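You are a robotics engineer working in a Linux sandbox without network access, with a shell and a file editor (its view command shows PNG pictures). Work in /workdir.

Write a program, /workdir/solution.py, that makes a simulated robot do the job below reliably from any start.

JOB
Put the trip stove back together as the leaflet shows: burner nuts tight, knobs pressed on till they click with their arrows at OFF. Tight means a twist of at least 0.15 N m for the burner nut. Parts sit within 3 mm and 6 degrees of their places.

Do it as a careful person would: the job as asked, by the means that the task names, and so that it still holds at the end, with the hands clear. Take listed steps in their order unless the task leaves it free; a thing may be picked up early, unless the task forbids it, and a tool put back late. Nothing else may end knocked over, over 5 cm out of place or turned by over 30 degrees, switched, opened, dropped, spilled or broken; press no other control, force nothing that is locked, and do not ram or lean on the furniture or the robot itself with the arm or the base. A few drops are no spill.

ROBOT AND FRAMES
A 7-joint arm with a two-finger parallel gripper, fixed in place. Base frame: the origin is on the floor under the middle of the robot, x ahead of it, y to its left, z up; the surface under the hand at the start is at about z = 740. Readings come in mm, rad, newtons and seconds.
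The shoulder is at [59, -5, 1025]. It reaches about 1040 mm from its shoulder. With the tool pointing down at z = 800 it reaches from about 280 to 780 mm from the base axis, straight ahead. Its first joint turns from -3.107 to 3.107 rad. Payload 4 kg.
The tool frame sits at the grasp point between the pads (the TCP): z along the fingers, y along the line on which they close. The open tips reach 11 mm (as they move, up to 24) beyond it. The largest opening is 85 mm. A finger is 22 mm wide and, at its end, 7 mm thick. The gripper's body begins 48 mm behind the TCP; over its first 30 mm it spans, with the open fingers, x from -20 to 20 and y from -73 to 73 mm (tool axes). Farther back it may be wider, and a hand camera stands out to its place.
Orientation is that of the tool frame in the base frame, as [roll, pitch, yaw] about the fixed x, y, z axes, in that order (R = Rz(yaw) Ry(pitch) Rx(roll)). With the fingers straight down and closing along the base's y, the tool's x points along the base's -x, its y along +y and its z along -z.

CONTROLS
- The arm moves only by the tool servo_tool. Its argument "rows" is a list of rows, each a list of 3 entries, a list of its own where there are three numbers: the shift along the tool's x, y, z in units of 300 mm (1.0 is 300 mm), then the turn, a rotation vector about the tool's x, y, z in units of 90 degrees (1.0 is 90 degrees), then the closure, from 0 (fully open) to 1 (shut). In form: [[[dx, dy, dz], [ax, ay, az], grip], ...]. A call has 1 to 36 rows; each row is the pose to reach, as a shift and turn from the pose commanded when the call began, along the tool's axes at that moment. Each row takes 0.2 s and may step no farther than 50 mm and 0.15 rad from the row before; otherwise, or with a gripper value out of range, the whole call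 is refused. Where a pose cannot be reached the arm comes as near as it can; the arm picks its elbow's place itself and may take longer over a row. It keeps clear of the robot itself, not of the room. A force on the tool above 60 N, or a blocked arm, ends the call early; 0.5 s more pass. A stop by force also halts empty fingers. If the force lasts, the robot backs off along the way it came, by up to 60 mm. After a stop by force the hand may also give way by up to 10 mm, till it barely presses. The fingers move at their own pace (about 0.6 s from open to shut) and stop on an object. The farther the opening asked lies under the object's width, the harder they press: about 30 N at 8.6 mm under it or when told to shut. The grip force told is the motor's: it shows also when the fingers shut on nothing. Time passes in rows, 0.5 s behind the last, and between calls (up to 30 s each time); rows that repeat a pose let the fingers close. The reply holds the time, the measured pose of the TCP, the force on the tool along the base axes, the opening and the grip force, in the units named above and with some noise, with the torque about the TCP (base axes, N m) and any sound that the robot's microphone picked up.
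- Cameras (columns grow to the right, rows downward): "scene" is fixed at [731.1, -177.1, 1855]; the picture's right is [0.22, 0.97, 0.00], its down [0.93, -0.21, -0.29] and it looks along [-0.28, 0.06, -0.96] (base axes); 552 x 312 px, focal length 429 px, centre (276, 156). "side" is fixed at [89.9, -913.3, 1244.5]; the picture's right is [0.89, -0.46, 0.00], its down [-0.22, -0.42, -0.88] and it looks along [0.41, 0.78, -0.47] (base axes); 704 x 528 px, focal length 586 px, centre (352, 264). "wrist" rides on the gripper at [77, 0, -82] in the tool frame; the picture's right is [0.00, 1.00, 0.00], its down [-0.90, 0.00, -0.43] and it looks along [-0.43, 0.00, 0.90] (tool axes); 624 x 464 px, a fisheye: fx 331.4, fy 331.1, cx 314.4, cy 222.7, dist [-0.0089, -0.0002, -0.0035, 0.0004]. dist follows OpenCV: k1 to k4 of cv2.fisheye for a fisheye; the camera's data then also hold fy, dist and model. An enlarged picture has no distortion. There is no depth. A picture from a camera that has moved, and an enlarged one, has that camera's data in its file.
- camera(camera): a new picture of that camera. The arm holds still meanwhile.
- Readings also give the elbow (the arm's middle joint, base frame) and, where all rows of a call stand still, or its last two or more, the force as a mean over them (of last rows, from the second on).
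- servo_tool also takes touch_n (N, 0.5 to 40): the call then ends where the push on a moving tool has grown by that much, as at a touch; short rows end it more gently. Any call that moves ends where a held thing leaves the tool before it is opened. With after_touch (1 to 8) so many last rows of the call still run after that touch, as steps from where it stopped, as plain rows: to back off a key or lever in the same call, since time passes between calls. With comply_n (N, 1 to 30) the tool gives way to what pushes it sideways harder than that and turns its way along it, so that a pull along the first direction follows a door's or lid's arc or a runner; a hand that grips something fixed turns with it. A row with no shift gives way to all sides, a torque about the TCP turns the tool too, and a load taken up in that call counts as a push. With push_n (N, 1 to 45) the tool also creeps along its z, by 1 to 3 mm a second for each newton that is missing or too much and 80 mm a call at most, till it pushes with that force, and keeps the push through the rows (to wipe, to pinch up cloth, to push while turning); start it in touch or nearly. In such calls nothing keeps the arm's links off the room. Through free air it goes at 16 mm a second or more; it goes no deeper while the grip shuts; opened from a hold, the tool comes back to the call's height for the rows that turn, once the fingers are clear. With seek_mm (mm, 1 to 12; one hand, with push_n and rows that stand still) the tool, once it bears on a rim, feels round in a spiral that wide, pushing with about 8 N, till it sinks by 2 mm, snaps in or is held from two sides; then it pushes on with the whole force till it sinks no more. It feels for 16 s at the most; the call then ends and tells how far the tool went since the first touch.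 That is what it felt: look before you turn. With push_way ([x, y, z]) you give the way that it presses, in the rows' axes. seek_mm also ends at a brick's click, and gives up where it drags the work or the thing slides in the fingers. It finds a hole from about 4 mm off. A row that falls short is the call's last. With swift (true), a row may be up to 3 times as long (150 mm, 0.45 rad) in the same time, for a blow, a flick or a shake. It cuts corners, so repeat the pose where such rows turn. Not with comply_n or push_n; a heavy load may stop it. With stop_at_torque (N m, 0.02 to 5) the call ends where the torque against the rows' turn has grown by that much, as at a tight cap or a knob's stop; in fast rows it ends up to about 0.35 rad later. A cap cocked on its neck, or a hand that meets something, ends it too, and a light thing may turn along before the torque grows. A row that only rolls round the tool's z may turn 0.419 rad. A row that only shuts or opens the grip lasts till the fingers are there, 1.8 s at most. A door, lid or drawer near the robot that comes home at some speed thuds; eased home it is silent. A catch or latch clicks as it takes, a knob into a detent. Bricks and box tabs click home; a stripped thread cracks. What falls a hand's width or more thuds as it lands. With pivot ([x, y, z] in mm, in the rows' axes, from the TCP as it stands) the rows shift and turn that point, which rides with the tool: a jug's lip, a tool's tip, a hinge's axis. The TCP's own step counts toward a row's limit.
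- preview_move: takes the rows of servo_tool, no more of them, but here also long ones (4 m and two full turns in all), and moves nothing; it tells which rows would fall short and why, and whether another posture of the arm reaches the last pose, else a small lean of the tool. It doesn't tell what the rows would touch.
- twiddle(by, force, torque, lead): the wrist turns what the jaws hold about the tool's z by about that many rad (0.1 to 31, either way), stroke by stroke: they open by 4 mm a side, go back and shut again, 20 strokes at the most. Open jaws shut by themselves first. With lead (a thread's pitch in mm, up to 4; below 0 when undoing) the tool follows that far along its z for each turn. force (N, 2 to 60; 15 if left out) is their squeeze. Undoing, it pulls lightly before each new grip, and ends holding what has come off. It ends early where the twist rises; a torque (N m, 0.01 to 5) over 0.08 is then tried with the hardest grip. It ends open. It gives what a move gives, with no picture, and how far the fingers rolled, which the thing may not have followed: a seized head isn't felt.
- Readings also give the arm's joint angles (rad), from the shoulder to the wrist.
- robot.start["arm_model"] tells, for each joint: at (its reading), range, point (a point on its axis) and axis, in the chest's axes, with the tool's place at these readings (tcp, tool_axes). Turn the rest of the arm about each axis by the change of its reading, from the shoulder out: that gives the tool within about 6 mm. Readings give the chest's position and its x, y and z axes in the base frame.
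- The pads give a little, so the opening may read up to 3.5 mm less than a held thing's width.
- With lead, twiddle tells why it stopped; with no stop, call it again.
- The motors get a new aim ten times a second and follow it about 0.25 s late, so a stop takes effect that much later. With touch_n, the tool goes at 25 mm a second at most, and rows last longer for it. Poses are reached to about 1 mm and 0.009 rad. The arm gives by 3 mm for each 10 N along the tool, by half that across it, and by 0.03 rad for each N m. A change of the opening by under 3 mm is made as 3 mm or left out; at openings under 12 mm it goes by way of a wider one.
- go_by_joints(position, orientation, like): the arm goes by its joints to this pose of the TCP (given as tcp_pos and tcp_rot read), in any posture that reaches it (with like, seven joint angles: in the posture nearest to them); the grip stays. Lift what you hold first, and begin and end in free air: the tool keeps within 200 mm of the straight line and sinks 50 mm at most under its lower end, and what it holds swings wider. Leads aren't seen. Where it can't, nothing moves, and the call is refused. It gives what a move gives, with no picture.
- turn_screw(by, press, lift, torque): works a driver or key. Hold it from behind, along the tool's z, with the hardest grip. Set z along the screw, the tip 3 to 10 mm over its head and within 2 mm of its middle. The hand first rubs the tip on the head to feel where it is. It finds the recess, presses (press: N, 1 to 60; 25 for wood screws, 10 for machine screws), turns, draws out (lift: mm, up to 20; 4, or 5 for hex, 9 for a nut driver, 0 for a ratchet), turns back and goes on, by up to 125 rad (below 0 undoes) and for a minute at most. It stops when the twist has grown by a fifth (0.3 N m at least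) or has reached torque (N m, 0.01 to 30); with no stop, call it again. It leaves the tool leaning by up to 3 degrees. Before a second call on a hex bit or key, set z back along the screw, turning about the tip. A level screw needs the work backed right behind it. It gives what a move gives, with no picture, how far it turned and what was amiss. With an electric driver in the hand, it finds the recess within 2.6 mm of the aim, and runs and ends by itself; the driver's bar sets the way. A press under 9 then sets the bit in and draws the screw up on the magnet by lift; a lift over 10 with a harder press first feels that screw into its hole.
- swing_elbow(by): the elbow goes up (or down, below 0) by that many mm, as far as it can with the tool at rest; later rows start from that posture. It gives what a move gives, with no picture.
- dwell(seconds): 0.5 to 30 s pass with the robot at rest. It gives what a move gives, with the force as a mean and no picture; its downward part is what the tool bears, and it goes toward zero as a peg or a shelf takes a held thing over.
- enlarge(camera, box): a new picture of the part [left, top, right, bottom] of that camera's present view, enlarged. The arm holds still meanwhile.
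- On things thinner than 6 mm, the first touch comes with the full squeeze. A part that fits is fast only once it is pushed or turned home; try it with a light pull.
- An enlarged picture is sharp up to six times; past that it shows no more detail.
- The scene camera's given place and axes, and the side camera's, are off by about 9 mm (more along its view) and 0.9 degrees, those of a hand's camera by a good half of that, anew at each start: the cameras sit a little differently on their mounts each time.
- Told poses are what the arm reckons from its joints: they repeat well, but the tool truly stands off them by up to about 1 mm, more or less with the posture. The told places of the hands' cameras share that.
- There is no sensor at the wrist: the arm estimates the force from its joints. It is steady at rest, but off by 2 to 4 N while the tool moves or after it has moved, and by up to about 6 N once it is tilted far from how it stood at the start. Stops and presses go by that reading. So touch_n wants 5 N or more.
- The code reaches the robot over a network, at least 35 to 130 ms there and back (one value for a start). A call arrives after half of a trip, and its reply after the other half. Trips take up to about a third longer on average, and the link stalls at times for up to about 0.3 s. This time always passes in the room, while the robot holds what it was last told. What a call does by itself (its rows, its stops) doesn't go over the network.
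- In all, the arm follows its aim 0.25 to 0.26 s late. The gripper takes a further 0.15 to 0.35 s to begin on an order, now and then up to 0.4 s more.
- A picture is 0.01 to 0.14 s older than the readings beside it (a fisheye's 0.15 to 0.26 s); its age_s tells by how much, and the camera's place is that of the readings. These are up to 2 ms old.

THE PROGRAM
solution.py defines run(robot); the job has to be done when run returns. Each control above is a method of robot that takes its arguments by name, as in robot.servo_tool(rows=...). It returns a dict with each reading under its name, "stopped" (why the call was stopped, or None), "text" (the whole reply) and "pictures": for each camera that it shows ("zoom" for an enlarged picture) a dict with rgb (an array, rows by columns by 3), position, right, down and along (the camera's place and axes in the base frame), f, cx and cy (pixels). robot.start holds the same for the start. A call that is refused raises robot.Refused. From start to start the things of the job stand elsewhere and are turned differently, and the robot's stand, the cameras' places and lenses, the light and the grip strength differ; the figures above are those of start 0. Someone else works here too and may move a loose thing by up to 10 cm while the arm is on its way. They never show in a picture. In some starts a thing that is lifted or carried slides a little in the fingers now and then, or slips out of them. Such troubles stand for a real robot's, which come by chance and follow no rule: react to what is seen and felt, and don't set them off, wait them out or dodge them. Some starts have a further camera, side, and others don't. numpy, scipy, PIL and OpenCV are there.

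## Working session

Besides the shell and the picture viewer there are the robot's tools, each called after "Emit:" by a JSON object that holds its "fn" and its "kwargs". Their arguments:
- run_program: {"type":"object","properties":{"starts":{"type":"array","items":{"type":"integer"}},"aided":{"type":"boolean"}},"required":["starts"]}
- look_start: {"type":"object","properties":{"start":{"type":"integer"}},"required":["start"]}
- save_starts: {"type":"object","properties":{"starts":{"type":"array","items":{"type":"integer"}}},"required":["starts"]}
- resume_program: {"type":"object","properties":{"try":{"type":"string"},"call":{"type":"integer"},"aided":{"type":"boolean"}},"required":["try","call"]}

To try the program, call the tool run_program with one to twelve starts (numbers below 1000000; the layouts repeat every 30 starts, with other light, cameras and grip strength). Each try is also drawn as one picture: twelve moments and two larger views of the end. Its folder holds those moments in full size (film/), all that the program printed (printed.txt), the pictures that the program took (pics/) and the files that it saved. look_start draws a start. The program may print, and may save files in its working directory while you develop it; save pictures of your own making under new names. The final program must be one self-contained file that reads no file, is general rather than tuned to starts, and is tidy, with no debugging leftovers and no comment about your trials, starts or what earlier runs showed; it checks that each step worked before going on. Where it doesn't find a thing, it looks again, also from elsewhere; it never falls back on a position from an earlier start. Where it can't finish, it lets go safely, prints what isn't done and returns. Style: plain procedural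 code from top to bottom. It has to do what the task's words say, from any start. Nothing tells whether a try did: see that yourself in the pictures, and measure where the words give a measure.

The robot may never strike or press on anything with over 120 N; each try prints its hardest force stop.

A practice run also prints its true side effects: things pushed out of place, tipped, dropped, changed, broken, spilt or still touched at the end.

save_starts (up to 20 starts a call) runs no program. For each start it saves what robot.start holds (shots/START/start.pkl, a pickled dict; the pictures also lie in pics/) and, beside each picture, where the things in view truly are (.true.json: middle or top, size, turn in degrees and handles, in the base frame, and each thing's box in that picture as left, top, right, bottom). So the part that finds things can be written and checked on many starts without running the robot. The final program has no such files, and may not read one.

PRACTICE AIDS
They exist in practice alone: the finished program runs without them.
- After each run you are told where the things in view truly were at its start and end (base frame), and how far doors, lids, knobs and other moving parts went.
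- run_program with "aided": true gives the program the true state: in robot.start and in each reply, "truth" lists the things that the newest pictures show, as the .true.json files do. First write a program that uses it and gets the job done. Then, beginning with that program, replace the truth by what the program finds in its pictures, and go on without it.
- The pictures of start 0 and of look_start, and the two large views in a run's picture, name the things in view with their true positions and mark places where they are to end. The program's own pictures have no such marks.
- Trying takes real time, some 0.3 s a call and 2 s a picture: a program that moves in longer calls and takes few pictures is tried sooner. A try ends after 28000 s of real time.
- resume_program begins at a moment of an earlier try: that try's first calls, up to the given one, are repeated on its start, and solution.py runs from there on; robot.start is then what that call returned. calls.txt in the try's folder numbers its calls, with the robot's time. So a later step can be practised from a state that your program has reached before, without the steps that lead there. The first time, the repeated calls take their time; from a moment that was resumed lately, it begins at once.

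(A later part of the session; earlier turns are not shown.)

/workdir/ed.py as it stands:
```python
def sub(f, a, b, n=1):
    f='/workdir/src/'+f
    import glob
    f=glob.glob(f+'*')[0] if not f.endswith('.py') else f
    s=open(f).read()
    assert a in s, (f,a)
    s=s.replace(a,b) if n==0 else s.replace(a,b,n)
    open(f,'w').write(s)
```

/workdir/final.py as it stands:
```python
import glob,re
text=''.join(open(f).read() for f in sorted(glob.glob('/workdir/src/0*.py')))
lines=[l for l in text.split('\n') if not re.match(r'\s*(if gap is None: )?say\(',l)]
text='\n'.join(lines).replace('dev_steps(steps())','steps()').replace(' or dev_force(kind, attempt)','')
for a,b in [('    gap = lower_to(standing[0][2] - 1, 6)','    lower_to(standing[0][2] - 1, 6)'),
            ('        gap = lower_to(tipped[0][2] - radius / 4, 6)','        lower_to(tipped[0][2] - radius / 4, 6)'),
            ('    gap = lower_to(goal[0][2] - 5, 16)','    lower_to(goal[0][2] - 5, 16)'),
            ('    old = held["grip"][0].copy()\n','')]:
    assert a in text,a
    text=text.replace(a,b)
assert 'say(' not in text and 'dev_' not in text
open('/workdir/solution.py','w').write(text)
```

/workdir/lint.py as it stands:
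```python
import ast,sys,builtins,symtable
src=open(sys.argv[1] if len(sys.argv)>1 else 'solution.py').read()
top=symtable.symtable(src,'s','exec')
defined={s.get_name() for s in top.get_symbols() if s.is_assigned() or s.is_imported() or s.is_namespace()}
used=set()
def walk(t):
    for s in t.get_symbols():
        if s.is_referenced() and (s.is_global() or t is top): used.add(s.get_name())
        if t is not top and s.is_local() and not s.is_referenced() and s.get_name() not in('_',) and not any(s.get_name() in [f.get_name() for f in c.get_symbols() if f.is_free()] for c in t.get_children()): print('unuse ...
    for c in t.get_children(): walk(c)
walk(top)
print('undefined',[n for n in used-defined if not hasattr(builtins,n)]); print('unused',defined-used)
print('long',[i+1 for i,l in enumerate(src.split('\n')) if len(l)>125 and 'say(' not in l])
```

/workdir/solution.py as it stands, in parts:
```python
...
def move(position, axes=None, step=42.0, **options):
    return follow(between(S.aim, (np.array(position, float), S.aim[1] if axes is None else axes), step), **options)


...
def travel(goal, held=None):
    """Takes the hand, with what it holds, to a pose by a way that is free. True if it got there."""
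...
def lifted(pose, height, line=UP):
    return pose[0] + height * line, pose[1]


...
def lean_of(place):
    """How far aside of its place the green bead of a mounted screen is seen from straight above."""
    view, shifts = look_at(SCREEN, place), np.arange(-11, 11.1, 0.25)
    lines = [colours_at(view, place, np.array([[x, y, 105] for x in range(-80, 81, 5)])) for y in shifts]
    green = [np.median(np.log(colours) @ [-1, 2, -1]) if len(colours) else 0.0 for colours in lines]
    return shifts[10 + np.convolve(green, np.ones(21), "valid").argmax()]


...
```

Emit:
{"fn": "run_program", "kwargs": {"starts": [62,63,64,66,75,84], "aided": true}}

```text
start 62: the program ran to its end; ended at 307 s after 207 calls; force stops 0; side effects: none; picture: runs/031_start62/film.png
truly, at the start (base frame, mm): trip stove middle [444.0, 349.0, 792.0], turned -44.0 degrees; drip pan middle [99.0, 458.0, 748.0], turned -47.0 degrees; brass flame ring middle [48.0, 571.0, 744.0], turned -107.0 degrees; copper simmer ring middle [154.0, 761.0, 744.0], turned 148.0 degrees; copper simmer ring middle [432.0, 722.0, 744.0], turned 157.0 degrees; black burner plate middle [298.0, 202.0, 744.0], turned 28.0 degrees; brass flame ring middle [28.0, 681.0, 744.0], turned 0.0 degrees; black burner plate middle [438.0, 76.0, 744.0], turned 138.0 degrees; drip pan middle [200.0, 540.0, 748.0], turned -37.0 degrees; iron grate bar middle [525.0, 55.0, 779.0], turned -45.0 degrees; iron grate bar middle [554.0, 26.0, 779.0], turned -45.0 degrees; green windscreen middle [687.0, 121.0, 802.0], turned -45.0 degrees; green windscreen middle [654.0, 89.0, 802.0], turned -45.0 degrees; iron grate bar middle [584.0, -4.0, 779.0], turned -45.0 degrees; iron grate bar middle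 [614.0, -34.0, 779.0], turned -45.0 degrees; green windscreen middle [743.0, 178.0, 802.0], turned -45.0 degrees
truly, at the end (base frame, mm): trip stove middle [444.0, 349.0, 792.0], turned -44.0 degrees; drip pan middle [99.0, 458.0, 748.0], turned -47.0 degrees; brass flame ring middle [48.0, 571.0, 744.0], turned -107.0 degrees; copper simmer ring middle [154.0, 761.0, 744.0], turned 148.0 degrees; copper simmer ring middle [432.0, 722.0, 744.0], turned 157.0 degrees; black burner plate middle [298.0, 202.0, 744.0], turned 28.0 degrees; brass flame ring middle [28.0, 681.0, 744.0], turned 0.0 degrees; black burner plate middle [438.0, 76.0, 744.0], turned 138.0 degrees; drip pan middle [200.0, 540.0, 748.0], turned -37.0 degrees; iron grate bar middle [525.0, 55.0, 779.0], turned -45.0 degrees; iron grate bar middle [554.0, 26.0, 779.0], turned -45.0 degrees; green windscreen middle [444.0, 504.0, 849.0], turned -43.0 degrees; green windscreen middle [300.0, 499.0, 849.0], turned -133.0 degrees; iron grate bar middle [584.0, -4.0, 779.0], turned -45.0 degrees; iron grate bar middle [614.0, -34.0, 779.0], turned -45.0 degrees; green windscreen middle [591.0, 224.0, 849.0], turned -134.0 degrees
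[ 204.6] LEAN 0 5.0 [3.14, 0.0, 0.81]
[ 219.8] LEAN 1 -0.2 [3.14, 0.0, 0.81]
[ 223.5] LEAN 0 -3.5 [-3.136, 0.003, -0.757]
[ 237.8] LEAN 1 3.0 [-3.134, 0.004, -0.756]
[ 251.6] LEAN 2 3.5 [-3.138, 0.004, -0.758]
[ 262.8] LEAN 3 4.5 [-3.14, 0.004, -0.758]
[ 276.8] LEAN 4 5.5 [-3.14, 0.003, -0.758]
[ 287.2] LEAN 5 4.0 [-3.138, 0.004, -0.759]
[ 298.0] LEAN 6 -1.0 [-3.14, 0.004, -0.759]
[ 300.3] LEAN 0 2.2 [-3.138, 0.004, -0.759]
[ 303.9] LEAN 0 0.2 [3.14, -0.005, 0.813]
The stove is put together.

start 63: the program ran to its end; ended at 261 s after 173 calls; force stops 0; side effects: none; picture: runs/031_start63/film.png
truly, at the start (base frame, mm): trip stove middle [524.0, -98.0, 792.0], turned -94.0 degrees; drip pan middle [336.0, 218.0, 748.0], turned -85.0 degrees; brass flame ring middle [321.0, 381.0, 744.0], turned -125.0 degrees; copper simmer ring middle [493.0, 436.0, 744.0], turned -141.0 degrees; copper simmer ring middle [640.0, 297.0, 744.0], turned 149.0 degrees; black burner plate middle [322.0, -295.0, 744.0], turned -135.0 degrees; brass flame ring middle [727.0, 208.0, 744.0], turned -161.0 degrees; black burner plate middle [317.0, -143.0, 744.0], turned -96.0 degrees; drip pan middle [473.0, 199.0, 748.0], turned -87.0 degrees; iron grate bar middle [360.0, -382.0, 779.0], turned -90.0 degrees; iron grate bar middle [360.0, -424.0, 779.0], turned -90.0 degrees; green windscreen middle [521.0, -450.0, 802.0], turned -90.0 degrees; green windscreen middle [475.0, -450.0, 802.0], turned -90.0 degrees; iron grate bar middle [360.0, -466.0, 779.0], turned -90.0 degrees; iron grate bar middle [360.0, -508.0, 779.0], turned -90.0 degrees; green windscreen middle [601.0, -450.0, 802.0], turned -90.0 degrees
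truly, at the end (base frame, mm): trip stove middle [524.0, -98.0, 792.0], turned -94.0 degrees; drip pan middle [336.0, 218.0, 748.0], turned -85.0 degrees; brass flame ring middle [321.0, 381.0, 744.0], turned -125.0 degrees; copper simmer ring middle [493.0, 436.0, 744.0], turned -141.0 degrees; copper simmer ring middle [640.0, 297.0, 744.0], turned 149.0 degrees; black burner plate middle [322.0, -295.0, 744.0], turned -135.0 degrees; brass flame ring middle [727.0, 208.0, 744.0], turned -161.0 degrees; black burner plate middle [317.0, -143.0, 744.0], turned -96.0 degrees; drip pan middle [473.0, 199.0, 748.0], turned -87.0 degrees; iron grate bar middle [360.0, -382.0, 779.0], turned -90.0 degrees; iron grate bar middle [360.0, -424.0, 779.0], turned -90.0 degrees; green windscreen middle [643.0, 0.0, 849.0], turned -93.0 degrees; green windscreen middle [547.0, 110.0, 849.0], turned -3.0 degrees; iron grate bar middle [360.0, -466.0, 779.0], turned -90.0 degrees; iron grate bar middle [360.0, -508.0, 779.0], turned -90.0 degrees; green windscreen middle [523.0, -290.0, 849.0], turned -3.0 degrees
[ 208.9] LEAN 0 4.5 [-3.137, 0.0, -0.06]
[ 220.6] LEAN 1 1.0 [-3.138, 0.0, -0.059]
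[ 224.1] LEAN 0 1.2 [3.14, 0.0, -1.625]
[ 227.1] LEAN 0 1.8 [-3.141, 0.0, -1.625]
[ 230.6] LEAN 0 -5.0 [-3.14, -0.002, -0.054]
[ 246.6] LEAN 1 -4.2 [3.14, -0.002, -0.057]
[ 258.6] LEAN 2 1.5 [3.142, -0.002, -0.058]
The stove is put together.

start 64: the program ran to its end; ended at 304 s after 215 calls; force stops 0; side effects: none; picture: runs/031_start64/film.png
truly, at the start (base frame, mm): trip stove middle [483.0, -152.0, 792.0], turned -92.0 degrees; drip pan middle [261.0, 205.0, 748.0], turned -2.0 degrees; brass flame ring middle [629.0, 249.0, 744.0], turned -131.0 degrees; copper simmer ring middle [239.0, 388.0, 744.0], turned -77.0 degrees; copper simmer ring middle [597.0, 158.0, 744.0], turned -17.0 degrees; black burner plate middle [289.0, -114.0, 744.0], turned -161.0 degrees; brass flame ring middle [332.0, 349.0, 744.0], turned 4.0 degrees; black burner plate middle [248.0, -339.0, 744.0], turned 62.0 degrees; drip pan middle [403.0, 169.0, 748.0], turned -111.0 degrees; iron grate bar middle [310.0, -432.0, 779.0], turned -90.0 degrees; iron grate bar middle [310.0, -474.0, 779.0], turned -90.0 degrees; green windscreen middle [471.0, -500.0, 802.0], turned -90.0 degrees; green windscreen middle [425.0, -500.0, 802.0], turned -90.0 degrees; iron grate bar middle [310.0, -516.0, 779.0], turned -90.0 degrees; iron grate bar middle [310.0, -558.0, 779.0], turned -90.0 degrees; green windscreen middle [551.0, -500.0, 802.0], turned -90.0 degrees
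truly, at the end (base frame, mm): trip stove middle [483.0, -152.0, 792.0], turned -92.0 degrees; drip pan middle [261.0, 205.0, 748.0], turned -2.0 degrees; brass flame ring middle [629.0, 249.0, 744.0], turned -131.0 degrees; copper simmer ring middle [239.0, 388.0, 744.0], turned -77.0 degrees; copper simmer ring middle [597.0, 158.0, 744.0], turned -17.0 degrees; black burner plate middle [289.0, -114.0, 744.0], turned -161.0 degrees; brass flame ring middle [332.0, 349.0, 744.0], turned 4.0 degrees; black burner plate middle [248.0, -339.0, 744.0], turned 62.0 degrees; drip pan middle [403.0, 169.0, 748.0], turned -111.0 degrees; iron grate bar middle [310.0, -432.0, 779.0], turned -90.0 degrees; iron grate bar middle [310.0, -474.0, 779.0], turned -90.0 degrees; green windscreen middle [599.0, -50.0, 849.0], turned -92.0 degrees; green windscreen middle [499.0, 56.0, 849.0], turned -2.0 degrees; iron grate bar middle [310.0, -516.0, 779.0], turned -90.0 degrees; iron grate bar middle [310.0, -558.0, 779.0], turned -90.0 degrees; green windscreen middle [487.0, -345.0, 849.0], turned -2.0 degrees
[ 206.2] LEAN 0 4.8 [3.14, 0.0, -0.033]
[ 216.9] LEAN 1 3.2 [3.14, 0.0, -0.033]
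[ 227.7] LEAN 2 4.2 [3.139, 0.0, -0.033]
[ 238.0] LEAN 3 4.2 [3.14, 0.0, -0.033]
[ 248.6] LEAN 4 -1.5 [3.14, 0.0, -0.033]
[ 252.2] LEAN 0 -3.8 [-3.138, 0.002, -1.603]
[ 266.5] LEAN 1 -1.5 [-3.138, 0.002, -1.602]
[ 268.7] LEAN 0 -3.5 [-3.138, 0.002, -1.602]
[ 281.4] LEAN 1 4.8 [-3.136, 0.002, -1.601]
[ 298.0] LEAN 2 0.8 [-3.14, 0.002, -1.6]
[ 301.6] LEAN 0 1.0 [3.138, -0.005, -0.031]
The stove is put together.

start 66: the program ran to its end; ended at 339 s after 243 calls; force stops 0; side effects: none; picture: runs/031_start66/film.png
truly, at the start (base frame, mm): trip stove middle [527.0, -65.0, 792.0], turned -91.0 degrees; drip pan middle [330.0, 260.0, 748.0], turned -103.0 degrees; brass flame ring middle [627.0, 424.0, 744.0], turned -106.0 degrees; copper simmer ring middle [476.0, 365.0, 744.0], turned 101.0 degrees; copper simmer ring middle [633.0, 223.0, 744.0], turned -172.0 degrees; black burner plate middle [341.0, -48.0, 744.0], turned -81.0 degrees; brass flame ring middle [348.0, 376.0, 744.0], turned 106.0 degrees; black burner plate middle [317.0, -215.0, 744.0], turned 72.0 degrees; drip pan middle [473.0, 249.0, 748.0], turned -90.0 degrees; iron grate bar middle [360.0, -332.0, 779.0], turned -90.0 degrees; iron grate bar middle [360.0, -374.0, 779.0], turned -90.0 degrees; green windscreen middle [521.0, -400.0, 802.0], turned -90.0 degrees; green windscreen middle [475.0, -400.0, 802.0], turned -90.0 degrees; iron grate bar middle [360.0, -416.0, 779.0], turned -90.0 degrees; iron grate bar middle [360.0, -458.0, 779.0], turned -90.0 degrees; green windscreen middle [601.0, -400.0, 802.0], turned -90.0 degrees
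truly, at the end (base frame, mm): trip stove middle [527.0, -65.0, 792.0], turned -91.0 degrees; drip pan middle [330.0, 260.0, 748.0], turned -103.0 degrees; brass flame ring middle [627.0, 424.0, 744.0], turned -106.0 degrees; copper simmer ring middle [476.0, 365.0, 744.0], turned 101.0 degrees; copper simmer ring middle [633.0, 223.0, 744.0], turned -172.0 degrees; black burner plate middle [341.0, -48.0, 744.0], turned -81.0 degrees; brass flame ring middle [348.0, 376.0, 744.0], turned 106.0 degrees; black burner plate middle [317.0, -215.0, 744.0], turned 72.0 degrees; drip pan middle [473.0, 249.0, 748.0], turned -90.0 degrees; iron grate bar middle [360.0, -332.0, 779.0], turned -90.0 degrees; iron grate bar middle [360.0, -374.0, 779.0], turned -90.0 degrees; green windscreen middle [641.0, 40.0, 849.0], turned -91.0 degrees; green windscreen middle [541.0, 143.0, 849.0], turned -1.0 degrees; iron grate bar middle [360.0, -416.0, 779.0], turned -90.0 degrees; iron grate bar middle [360.0, -458.0, 779.0], turned -90.0 degrees; green windscreen middle [533.0, -258.0, 849.0], turned -1.0 degrees
[ 223.4] LEAN 0 4.5 [3.138, -0.002, -0.017]
[ 234.0] LEAN 1 4.8 [3.138, -0.002, -0.017]
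[ 251.0] LEAN 2 4.8 [3.136, -0.002, -0.019]
[ 264.7] LEAN 3 5.8 [3.138, -0.002, -0.019]
[ 279.4] LEAN 4 5.0 [3.138, -0.002, -0.019]
[ 291.8] LEAN 5 5.0 [3.14, 0.0, -0.019]
[ 303.2] LEAN 6 -1.2 [3.14, -0.002, -0.019]
[ 306.8] LEAN 0 -3.5 [3.136, 0.004, -1.586]
[ 317.6] LEAN 1 0.5 [3.14, 0.004, -1.587]
[ 319.8] LEAN 0 5.0 [3.138, 0.004, -1.587]
[ 332.8] LEAN 1 0.8 [3.14, 0.0, -1.587]
[ 336.3] LEAN 0 0.5 [3.138, 0.001, -0.012]
The stove is put together.

start 75: the program ran to its end; ended at 294 s after 218 calls; force stops 0; side effects: none; picture: runs/031_start75/film.png
truly, at the start (base frame, mm): trip stove middle [465.0, 310.0, 792.0], turned -41.0 degrees; drip pan middle [125.0, 420.0, 748.0], turned -35.0 degrees; brass flame ring middle [12.0, 520.0, 744.0], turned -16.0 degrees; copper simmer ring middle [122.0, 564.0, 744.0], turned -68.0 degrees; copper simmer ring middle [51.0, 612.0, 744.0], turned -20.0 degrees; black burner plate middle [423.0, 73.0, 744.0], turned 88.0 degrees; brass flame ring middle [317.0, 758.0, 744.0], turned 28.0 degrees; black burner plate middle [312.0, 156.0, 744.0], turned 82.0 degrees; drip pan middle [232.0, 516.0, 748.0], turned -46.0 degrees; iron grate bar middle [560.0, 20.0, 779.0], turned -45.0 degrees; iron grate bar middle [590.0, -10.0, 779.0], turned -45.0 degrees; green windscreen middle [722.0, 86.0, 802.0], turned -45.0 degrees; green windscreen middle [689.0, 53.0, 802.0], turned -45.0 degrees; iron grate bar middle [619.0, -39.0, 779.0], turned -45.0 degrees; iron grate bar middle [649.0, -69.0, 779.0], turned -45.0 degrees; green windscreen middle [778.0, 142.0, 802.0], turned -45.0 degrees
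truly, at the end (base frame, mm): trip stove middle [465.0, 310.0, 792.0], turned -41.0 degrees; drip pan middle [125.0, 420.0, 748.0], turned -35.0 degrees; brass flame ring middle [12.0, 520.0, 744.0], turned -16.0 degrees; copper simmer ring middle [122.0, 564.0, 744.0], turned -68.0 degrees; copper simmer ring middle [51.0, 612.0, 744.0], turned -20.0 degrees; black burner plate middle [423.0, 73.0, 744.0], turned 88.0 degrees; brass flame ring middle [317.0, 758.0, 744.0], turned 28.0 degrees; black burner plate middle [312.0, 156.0, 744.0], turned 82.0 degrees; drip pan middle [232.0, 516.0, 748.0], turned -46.0 degrees; iron grate bar middle [560.0, 20.0, 779.0], turned -45.0 degrees; iron grate bar middle [590.0, -10.0, 779.0], turned -45.0 degrees; green windscreen middle [459.0, 465.0, 849.0], turned -41.0 degrees; green windscreen middle [316.0, 455.0, 849.0], turned -131.0 degrees; iron grate bar middle [619.0, -39.0, 779.0], turned -45.0 degrees; iron grate bar middle [649.0, -69.0, 779.0], turned -45.0 degrees; green windscreen middle [616.0, 192.0, 849.0], turned -131.0 degrees
[ 206.1] LEAN 0 4.2 [-3.138, 0.0, 0.848]
[ 221.6] LEAN 1 2.2 [3.141, -0.002, 0.852]
[ 225.1] LEAN 0 -0.2 [-3.14, 0.0, -0.721]
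[ 227.2] LEAN 0 3.0 [-3.14, 0.0, -0.721]
[ 239.8] LEAN 1 5.2 [3.141, 0.0, -0.721]
[ 256.4] LEAN 2 0.2 [3.14, 0.0, -0.721]
[ 259.9] LEAN 0 -3.5 [3.141, -0.002, 0.85]
[ 276.2] LEAN 1 -3.2 [3.138, -0.002, 0.85]
[ 291.2] LEAN 2 -1.0 [-3.138, 0.0, 0.852]
The stove is put together.

start 84: the program ran to its end; ended at 342 s after 254 calls; force stops 0; side effects: none; picture: runs/031_start84/film.png
truly, at the start (base frame, mm): trip stove middle [565.0, -11.0, 792.0], turned -92.0 degrees; drip pan middle [381.0, 308.0, 748.0], turned -79.0 degrees; brass flame ring middle [506.0, 279.0, 744.0], turned 3.0 degrees; copper simmer ring middle [700.0, 288.0, 744.0], turned -89.0 degrees; copper simmer ring middle [683.0, 398.0, 744.0], turned -145.0 degrees; black burner plate middle [358.0, 45.0, 744.0], turned -116.0 degrees; brass flame ring middle [578.0, 489.0, 744.0], turned -95.0 degrees; black burner plate middle [372.0, -186.0, 744.0], turned -21.0 degrees; drip pan middle [427.0, 509.0, 748.0], turned 61.0 degrees; iron grate bar middle [410.0, -282.0, 779.0], turned -90.0 degrees; iron grate bar middle [410.0, -324.0, 779.0], turned -90.0 degrees; green windscreen middle [571.0, -350.0, 802.0], turned -90.0 degrees; green windscreen middle [525.0, -350.0, 802.0], turned -90.0 degrees; iron grate bar middle [410.0, -366.0, 779.0], turned -90.0 degrees; iron grate bar middle [410.0, -408.0, 779.0], turned -90.0 degrees; green windscreen middle [651.0, -350.0, 802.0], turned -90.0 degrees
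truly, at the end (base frame, mm): trip stove middle [565.0, -11.0, 792.0], turned -92.0 degrees; drip pan middle [381.0, 308.0, 748.0], turned -79.0 degrees; brass flame ring middle [506.0, 279.0, 744.0], turned 3.0 degrees; copper simmer ring middle [700.0, 288.0, 744.0], turned -89.0 degrees; copper simmer ring middle [683.0, 398.0, 744.0], turned -145.0 degrees; black burner plate middle [358.0, 45.0, 744.0], turned -116.0 degrees; brass flame ring middle [578.0, 489.0, 744.0], turned -95.0 degrees; black burner plate middle [372.0, -186.0, 744.0], turned -21.0 degrees; drip pan middle [427.0, 509.0, 748.0], turned 61.0 degrees; iron grate bar middle [410.0, -282.0, 779.0], turned -90.0 degrees; iron grate bar middle [410.0, -324.0, 779.0], turned -90.0 degrees; green windscreen middle [681.0, 92.0, 849.0], turned -92.0 degrees; green windscreen middle [582.0, 197.0, 849.0], turned -2.0 degrees; iron grate bar middle [410.0, -366.0, 779.0], turned -90.0 degrees; iron grate bar middle [410.0, -408.0, 779.0], turned -90.0 degrees; green windscreen middle [570.0, -204.0, 849.0], turned -2.0 degrees
[ 205.7] LEAN 0 3.8 [-3.138, 0.003, -0.03]
[ 219.0] LEAN 1 5.0 [-3.14, 0.004, -0.03]
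[ 231.2] LEAN 2 -4.0 [-3.14, 0.003, -0.03]
[ 243.3] LEAN 3 4.0 [-3.138, 0.002, -0.03]
[ 254.8] LEAN 4 3.5 [-3.14, 0.004, -0.03]
[ 267.6] LEAN 5 -2.0 [-3.141, 0.003, -0.029]
[ 271.1] LEAN 0 -4.5 [3.142, 0.0, -1.601]
[ 281.4] LEAN 1 -2.8 [3.138, 0.002, -1.6]
[ 291.7] LEAN 2 -1.8 [3.139, 0.002, -1.601]
[ 293.8] LEAN 0 -3.8 [3.139, 0.002, -1.601]
[ 304.1] LEAN 1 -3.5 [3.138, 0.002, -1.601]
[ 316.9] LEAN 2 0.0 [3.14, 0.002, -1.601]
[ 320.4] LEAN 0 -5.5 [-3.141, 0.0, -0.03]
[ 329.9] LEAN 1 -3.5 [-3.14, 0.0, -0.03]
[ 339.5] LEAN 2 0.0 [-3.138, 0.0, -0.03]
The stove is put together.
```

```bash
cd /workdir && python3 - <<'E'
from ed import sub
sub('08_','move(*lifted(pinch, 1.7, away), step=1.5)','move(*lifted(pinch, 2.2, away), step=1.5)')
sub('08_','''    for attempt in range(7):
        travel(lifted(pinch, 50))''','''    for attempt in range(8):
        travel(lifted(pinch, 50))''')
sub('08_','if attempt < 6 and settle','if attempt < 7 and settle')
sub('09_','''        print("The stove is put together." if all(upright) else "All parts are on, but a windscreen leans in its slot.")''',
'''        print("The stove is put together." if all(upright) else "All parts are on, but a windscreen still leans.")''')
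E
python3 final.py; python3 lint.py | tail -3; awk 'length>120' solution.py | wc -l; wc -l solution.py; diff sol_027.py solution.py; grep -n "say(\|dev_\|open(\|pickle" solution.py; cp solution.py sol_032.py; rm -rf src_032; cp -r src src_032
```

```text
undefined []
unused {'run', 'outline_of'}
long []
0
1613 solution.py
1379a1380,1411
> def lean_of(place):
>     """How far aside of its place the green bead of a mounted screen is seen from straight above."""
>     view, shifts = look_at(SCREEN, place), np.arange(-11, 11.1, 0.25)
>     lines = [colours_at(view, place, np.array([[x, y, 105] for x in range(-80, 81, 5)])) for y in shifts]
>     green = [np.median(np.log(colours) @ [-1, 2, -1]) if len(colours) else 0.0 for colours in lines]
>     return shifts[10 + np.convolve(green, np.ones(21), "valid").argmax()]
> 
> 
> def straighten(place):
>     """Looks whether the screen at a place leans in its slot, and if so rocks it upright by its bead.
>     True if it stands upright in the end."""
>     ways = [holding(SCREEN, (place[0] + 33 * UP, place[1] @ about_z(turn)), lean)
>             for lean in sorted(np.arange(-0.48, 0.41, 0.04), key=abs) for turn in (0, np.pi)]
>     pinch = min(ways, key=lambda pose: reach_fault(pose) + reach_fault(lifted(pose, 50)))
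>     S.closure = 1 - 26 / FULL_OPENING
>     for attempt in range(8):
>         travel(lifted(pinch, 50))
>         lean = lean_of(place)
>         if abs(lean) < 2.5:
>             return True
>         away = -np.sign(lean) * place[1][:, 1]
>         pinch = lifted(pinch, 0.3, away)
>         if attempt < 7 and settle(*lifted(pinch, 22)) and lower_to(pinch[0][2], 7) < 4:
>             settle(*pinch)
>             jaws(0)
>             move(*lifted(pinch, 2.2, away), step=1.5)
>             settle(*pinch)
>             jaws(26)
>         rise(50)
>     return False
> 
> 
1577c1609,1610
<         print("The stove is put together.")
---
>         upright = [straighten(part["pose"]) for part in S.mounted[::-1] if part["kind"] == SCREEN]
>         print("The stove is put together." if all(upright) else "All parts are on, but a windscreen still leans.")
```

```bash
cd /workdir && grep -n "^def travel" -A42 solution.py; grep -n "outline_of" solution.py
```

```text
937:def travel(goal, held=None):
938-    """Takes the hand, with what it holds, to a pose by a way that is free. True if it got there."""
939-    if held is None and abs(S.now["joint angles"][2]) > ELBOW_SWING:
940-        go_home(bearing(S.stove[0]))
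941-    shape = hand_shape(max(S.now["grip_width"], (1 - S.closure) * FULL_OPENING), held)
942-    ends = [(pose[0] - S.stove[0]) @ S.stove[1] for pose in (S.aim, goal)]
943-    choices = [[S.aim, goal]]
944-    for (x, y, z), axes in zip(ends, (S.aim[1], goal[1])):
945-        if y > 40:
946-            choices += [[S.aim, (on_stove(x + shift, 20, z), axes), goal] for shift in (0, -50)]
947-    margin = 16 if held is None else 12 + depth_of(held["kind"])
948-    paths = [route(stops, shape, margin) for stops in choices]
949-    path = min(paths, key=lambda poses: len(poses) + max(0, 30 - room_gap(poses[2:-2] or poses, shape)))
950-    rows = []
951-    for pose in path:
952-        last = rows[-1] if rows else S.aim
953-        way = pose[0] - last[0]
954-        if np.linalg.norm(way) + 100 * np.linalg.norm(pose[1] - last[1]) > 0.01:
955-            rest = 2 if abs(way[2]) > 8 > np.hypot(*way[:2]) else 0
956-            rows += [last] * rest + between(last, pose, 40) if way[2] < 0 else between(last, pose, 40) + [pose] * rest
957-    arrived = follow(rows + [goal] * 2)
958-    if arrived and catch_up():
959-        arrived = follow(between(S.aim, goal) + [goal])
960-    return arrived
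961-
962-
963-def depth_of(kind):
964-    """How far the fingers reach down a part: so far it may slide and still be held."""
965-    return KINDS[kind]["height"] - KINDS[kind]["tips"]
966-
967-
968-def holding(kind, pose, lean):
969-    """The tool's pose that holds a part, heading along its x. The pads take a screen wholly under its bead."""
970-    spec, axes = KINDS[kind], pose[1] @ attitude(0, lean)
971-    aside = np.clip(20 * lean, -4, 4) if spec["height"] < 12 else 0
972-    corner = 11 * abs(np.sin(lean)) * (-1 if kind == SCREEN else 1)
973-    tips = pose[0] + pose[1] @ [-aside, 0, spec["tips"] + corner]
974-    return tips - axes[:, 2] * tip_length(spec["width"]), axes
975-
976-
977-def grip_of(tool, pose):
978-    """A part's pose in the tool's frame."""
979-    return (pose[0] - tool[0]) @ tool[1], tool[1].T @ pose[1]
592:def outline_of(kind):
611:OUTLINES = {kind: outline_of(kind) for kind in KINDS}
```

```bash
cd /workdir && python3 - <<'E'
from ed import sub
sub('08_','''        travel(lifted(pinch, 50))
        lean = lean_of(place)''','''        if not travel(lifted(pinch, 50)):
            return False
        lean = lean_of(place)''')
sub('09_','"All parts are on, but a windscreen still leans."','"All parts are on, but a windscreen may lean."')
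E
python3 final.py; python3 lint.py | tail -3; cp solution.py sol_032.py; rm -rf src_032; cp -r src src_032
```

```text
undefined []
unused {'outline_of', 'run'}
long []
```

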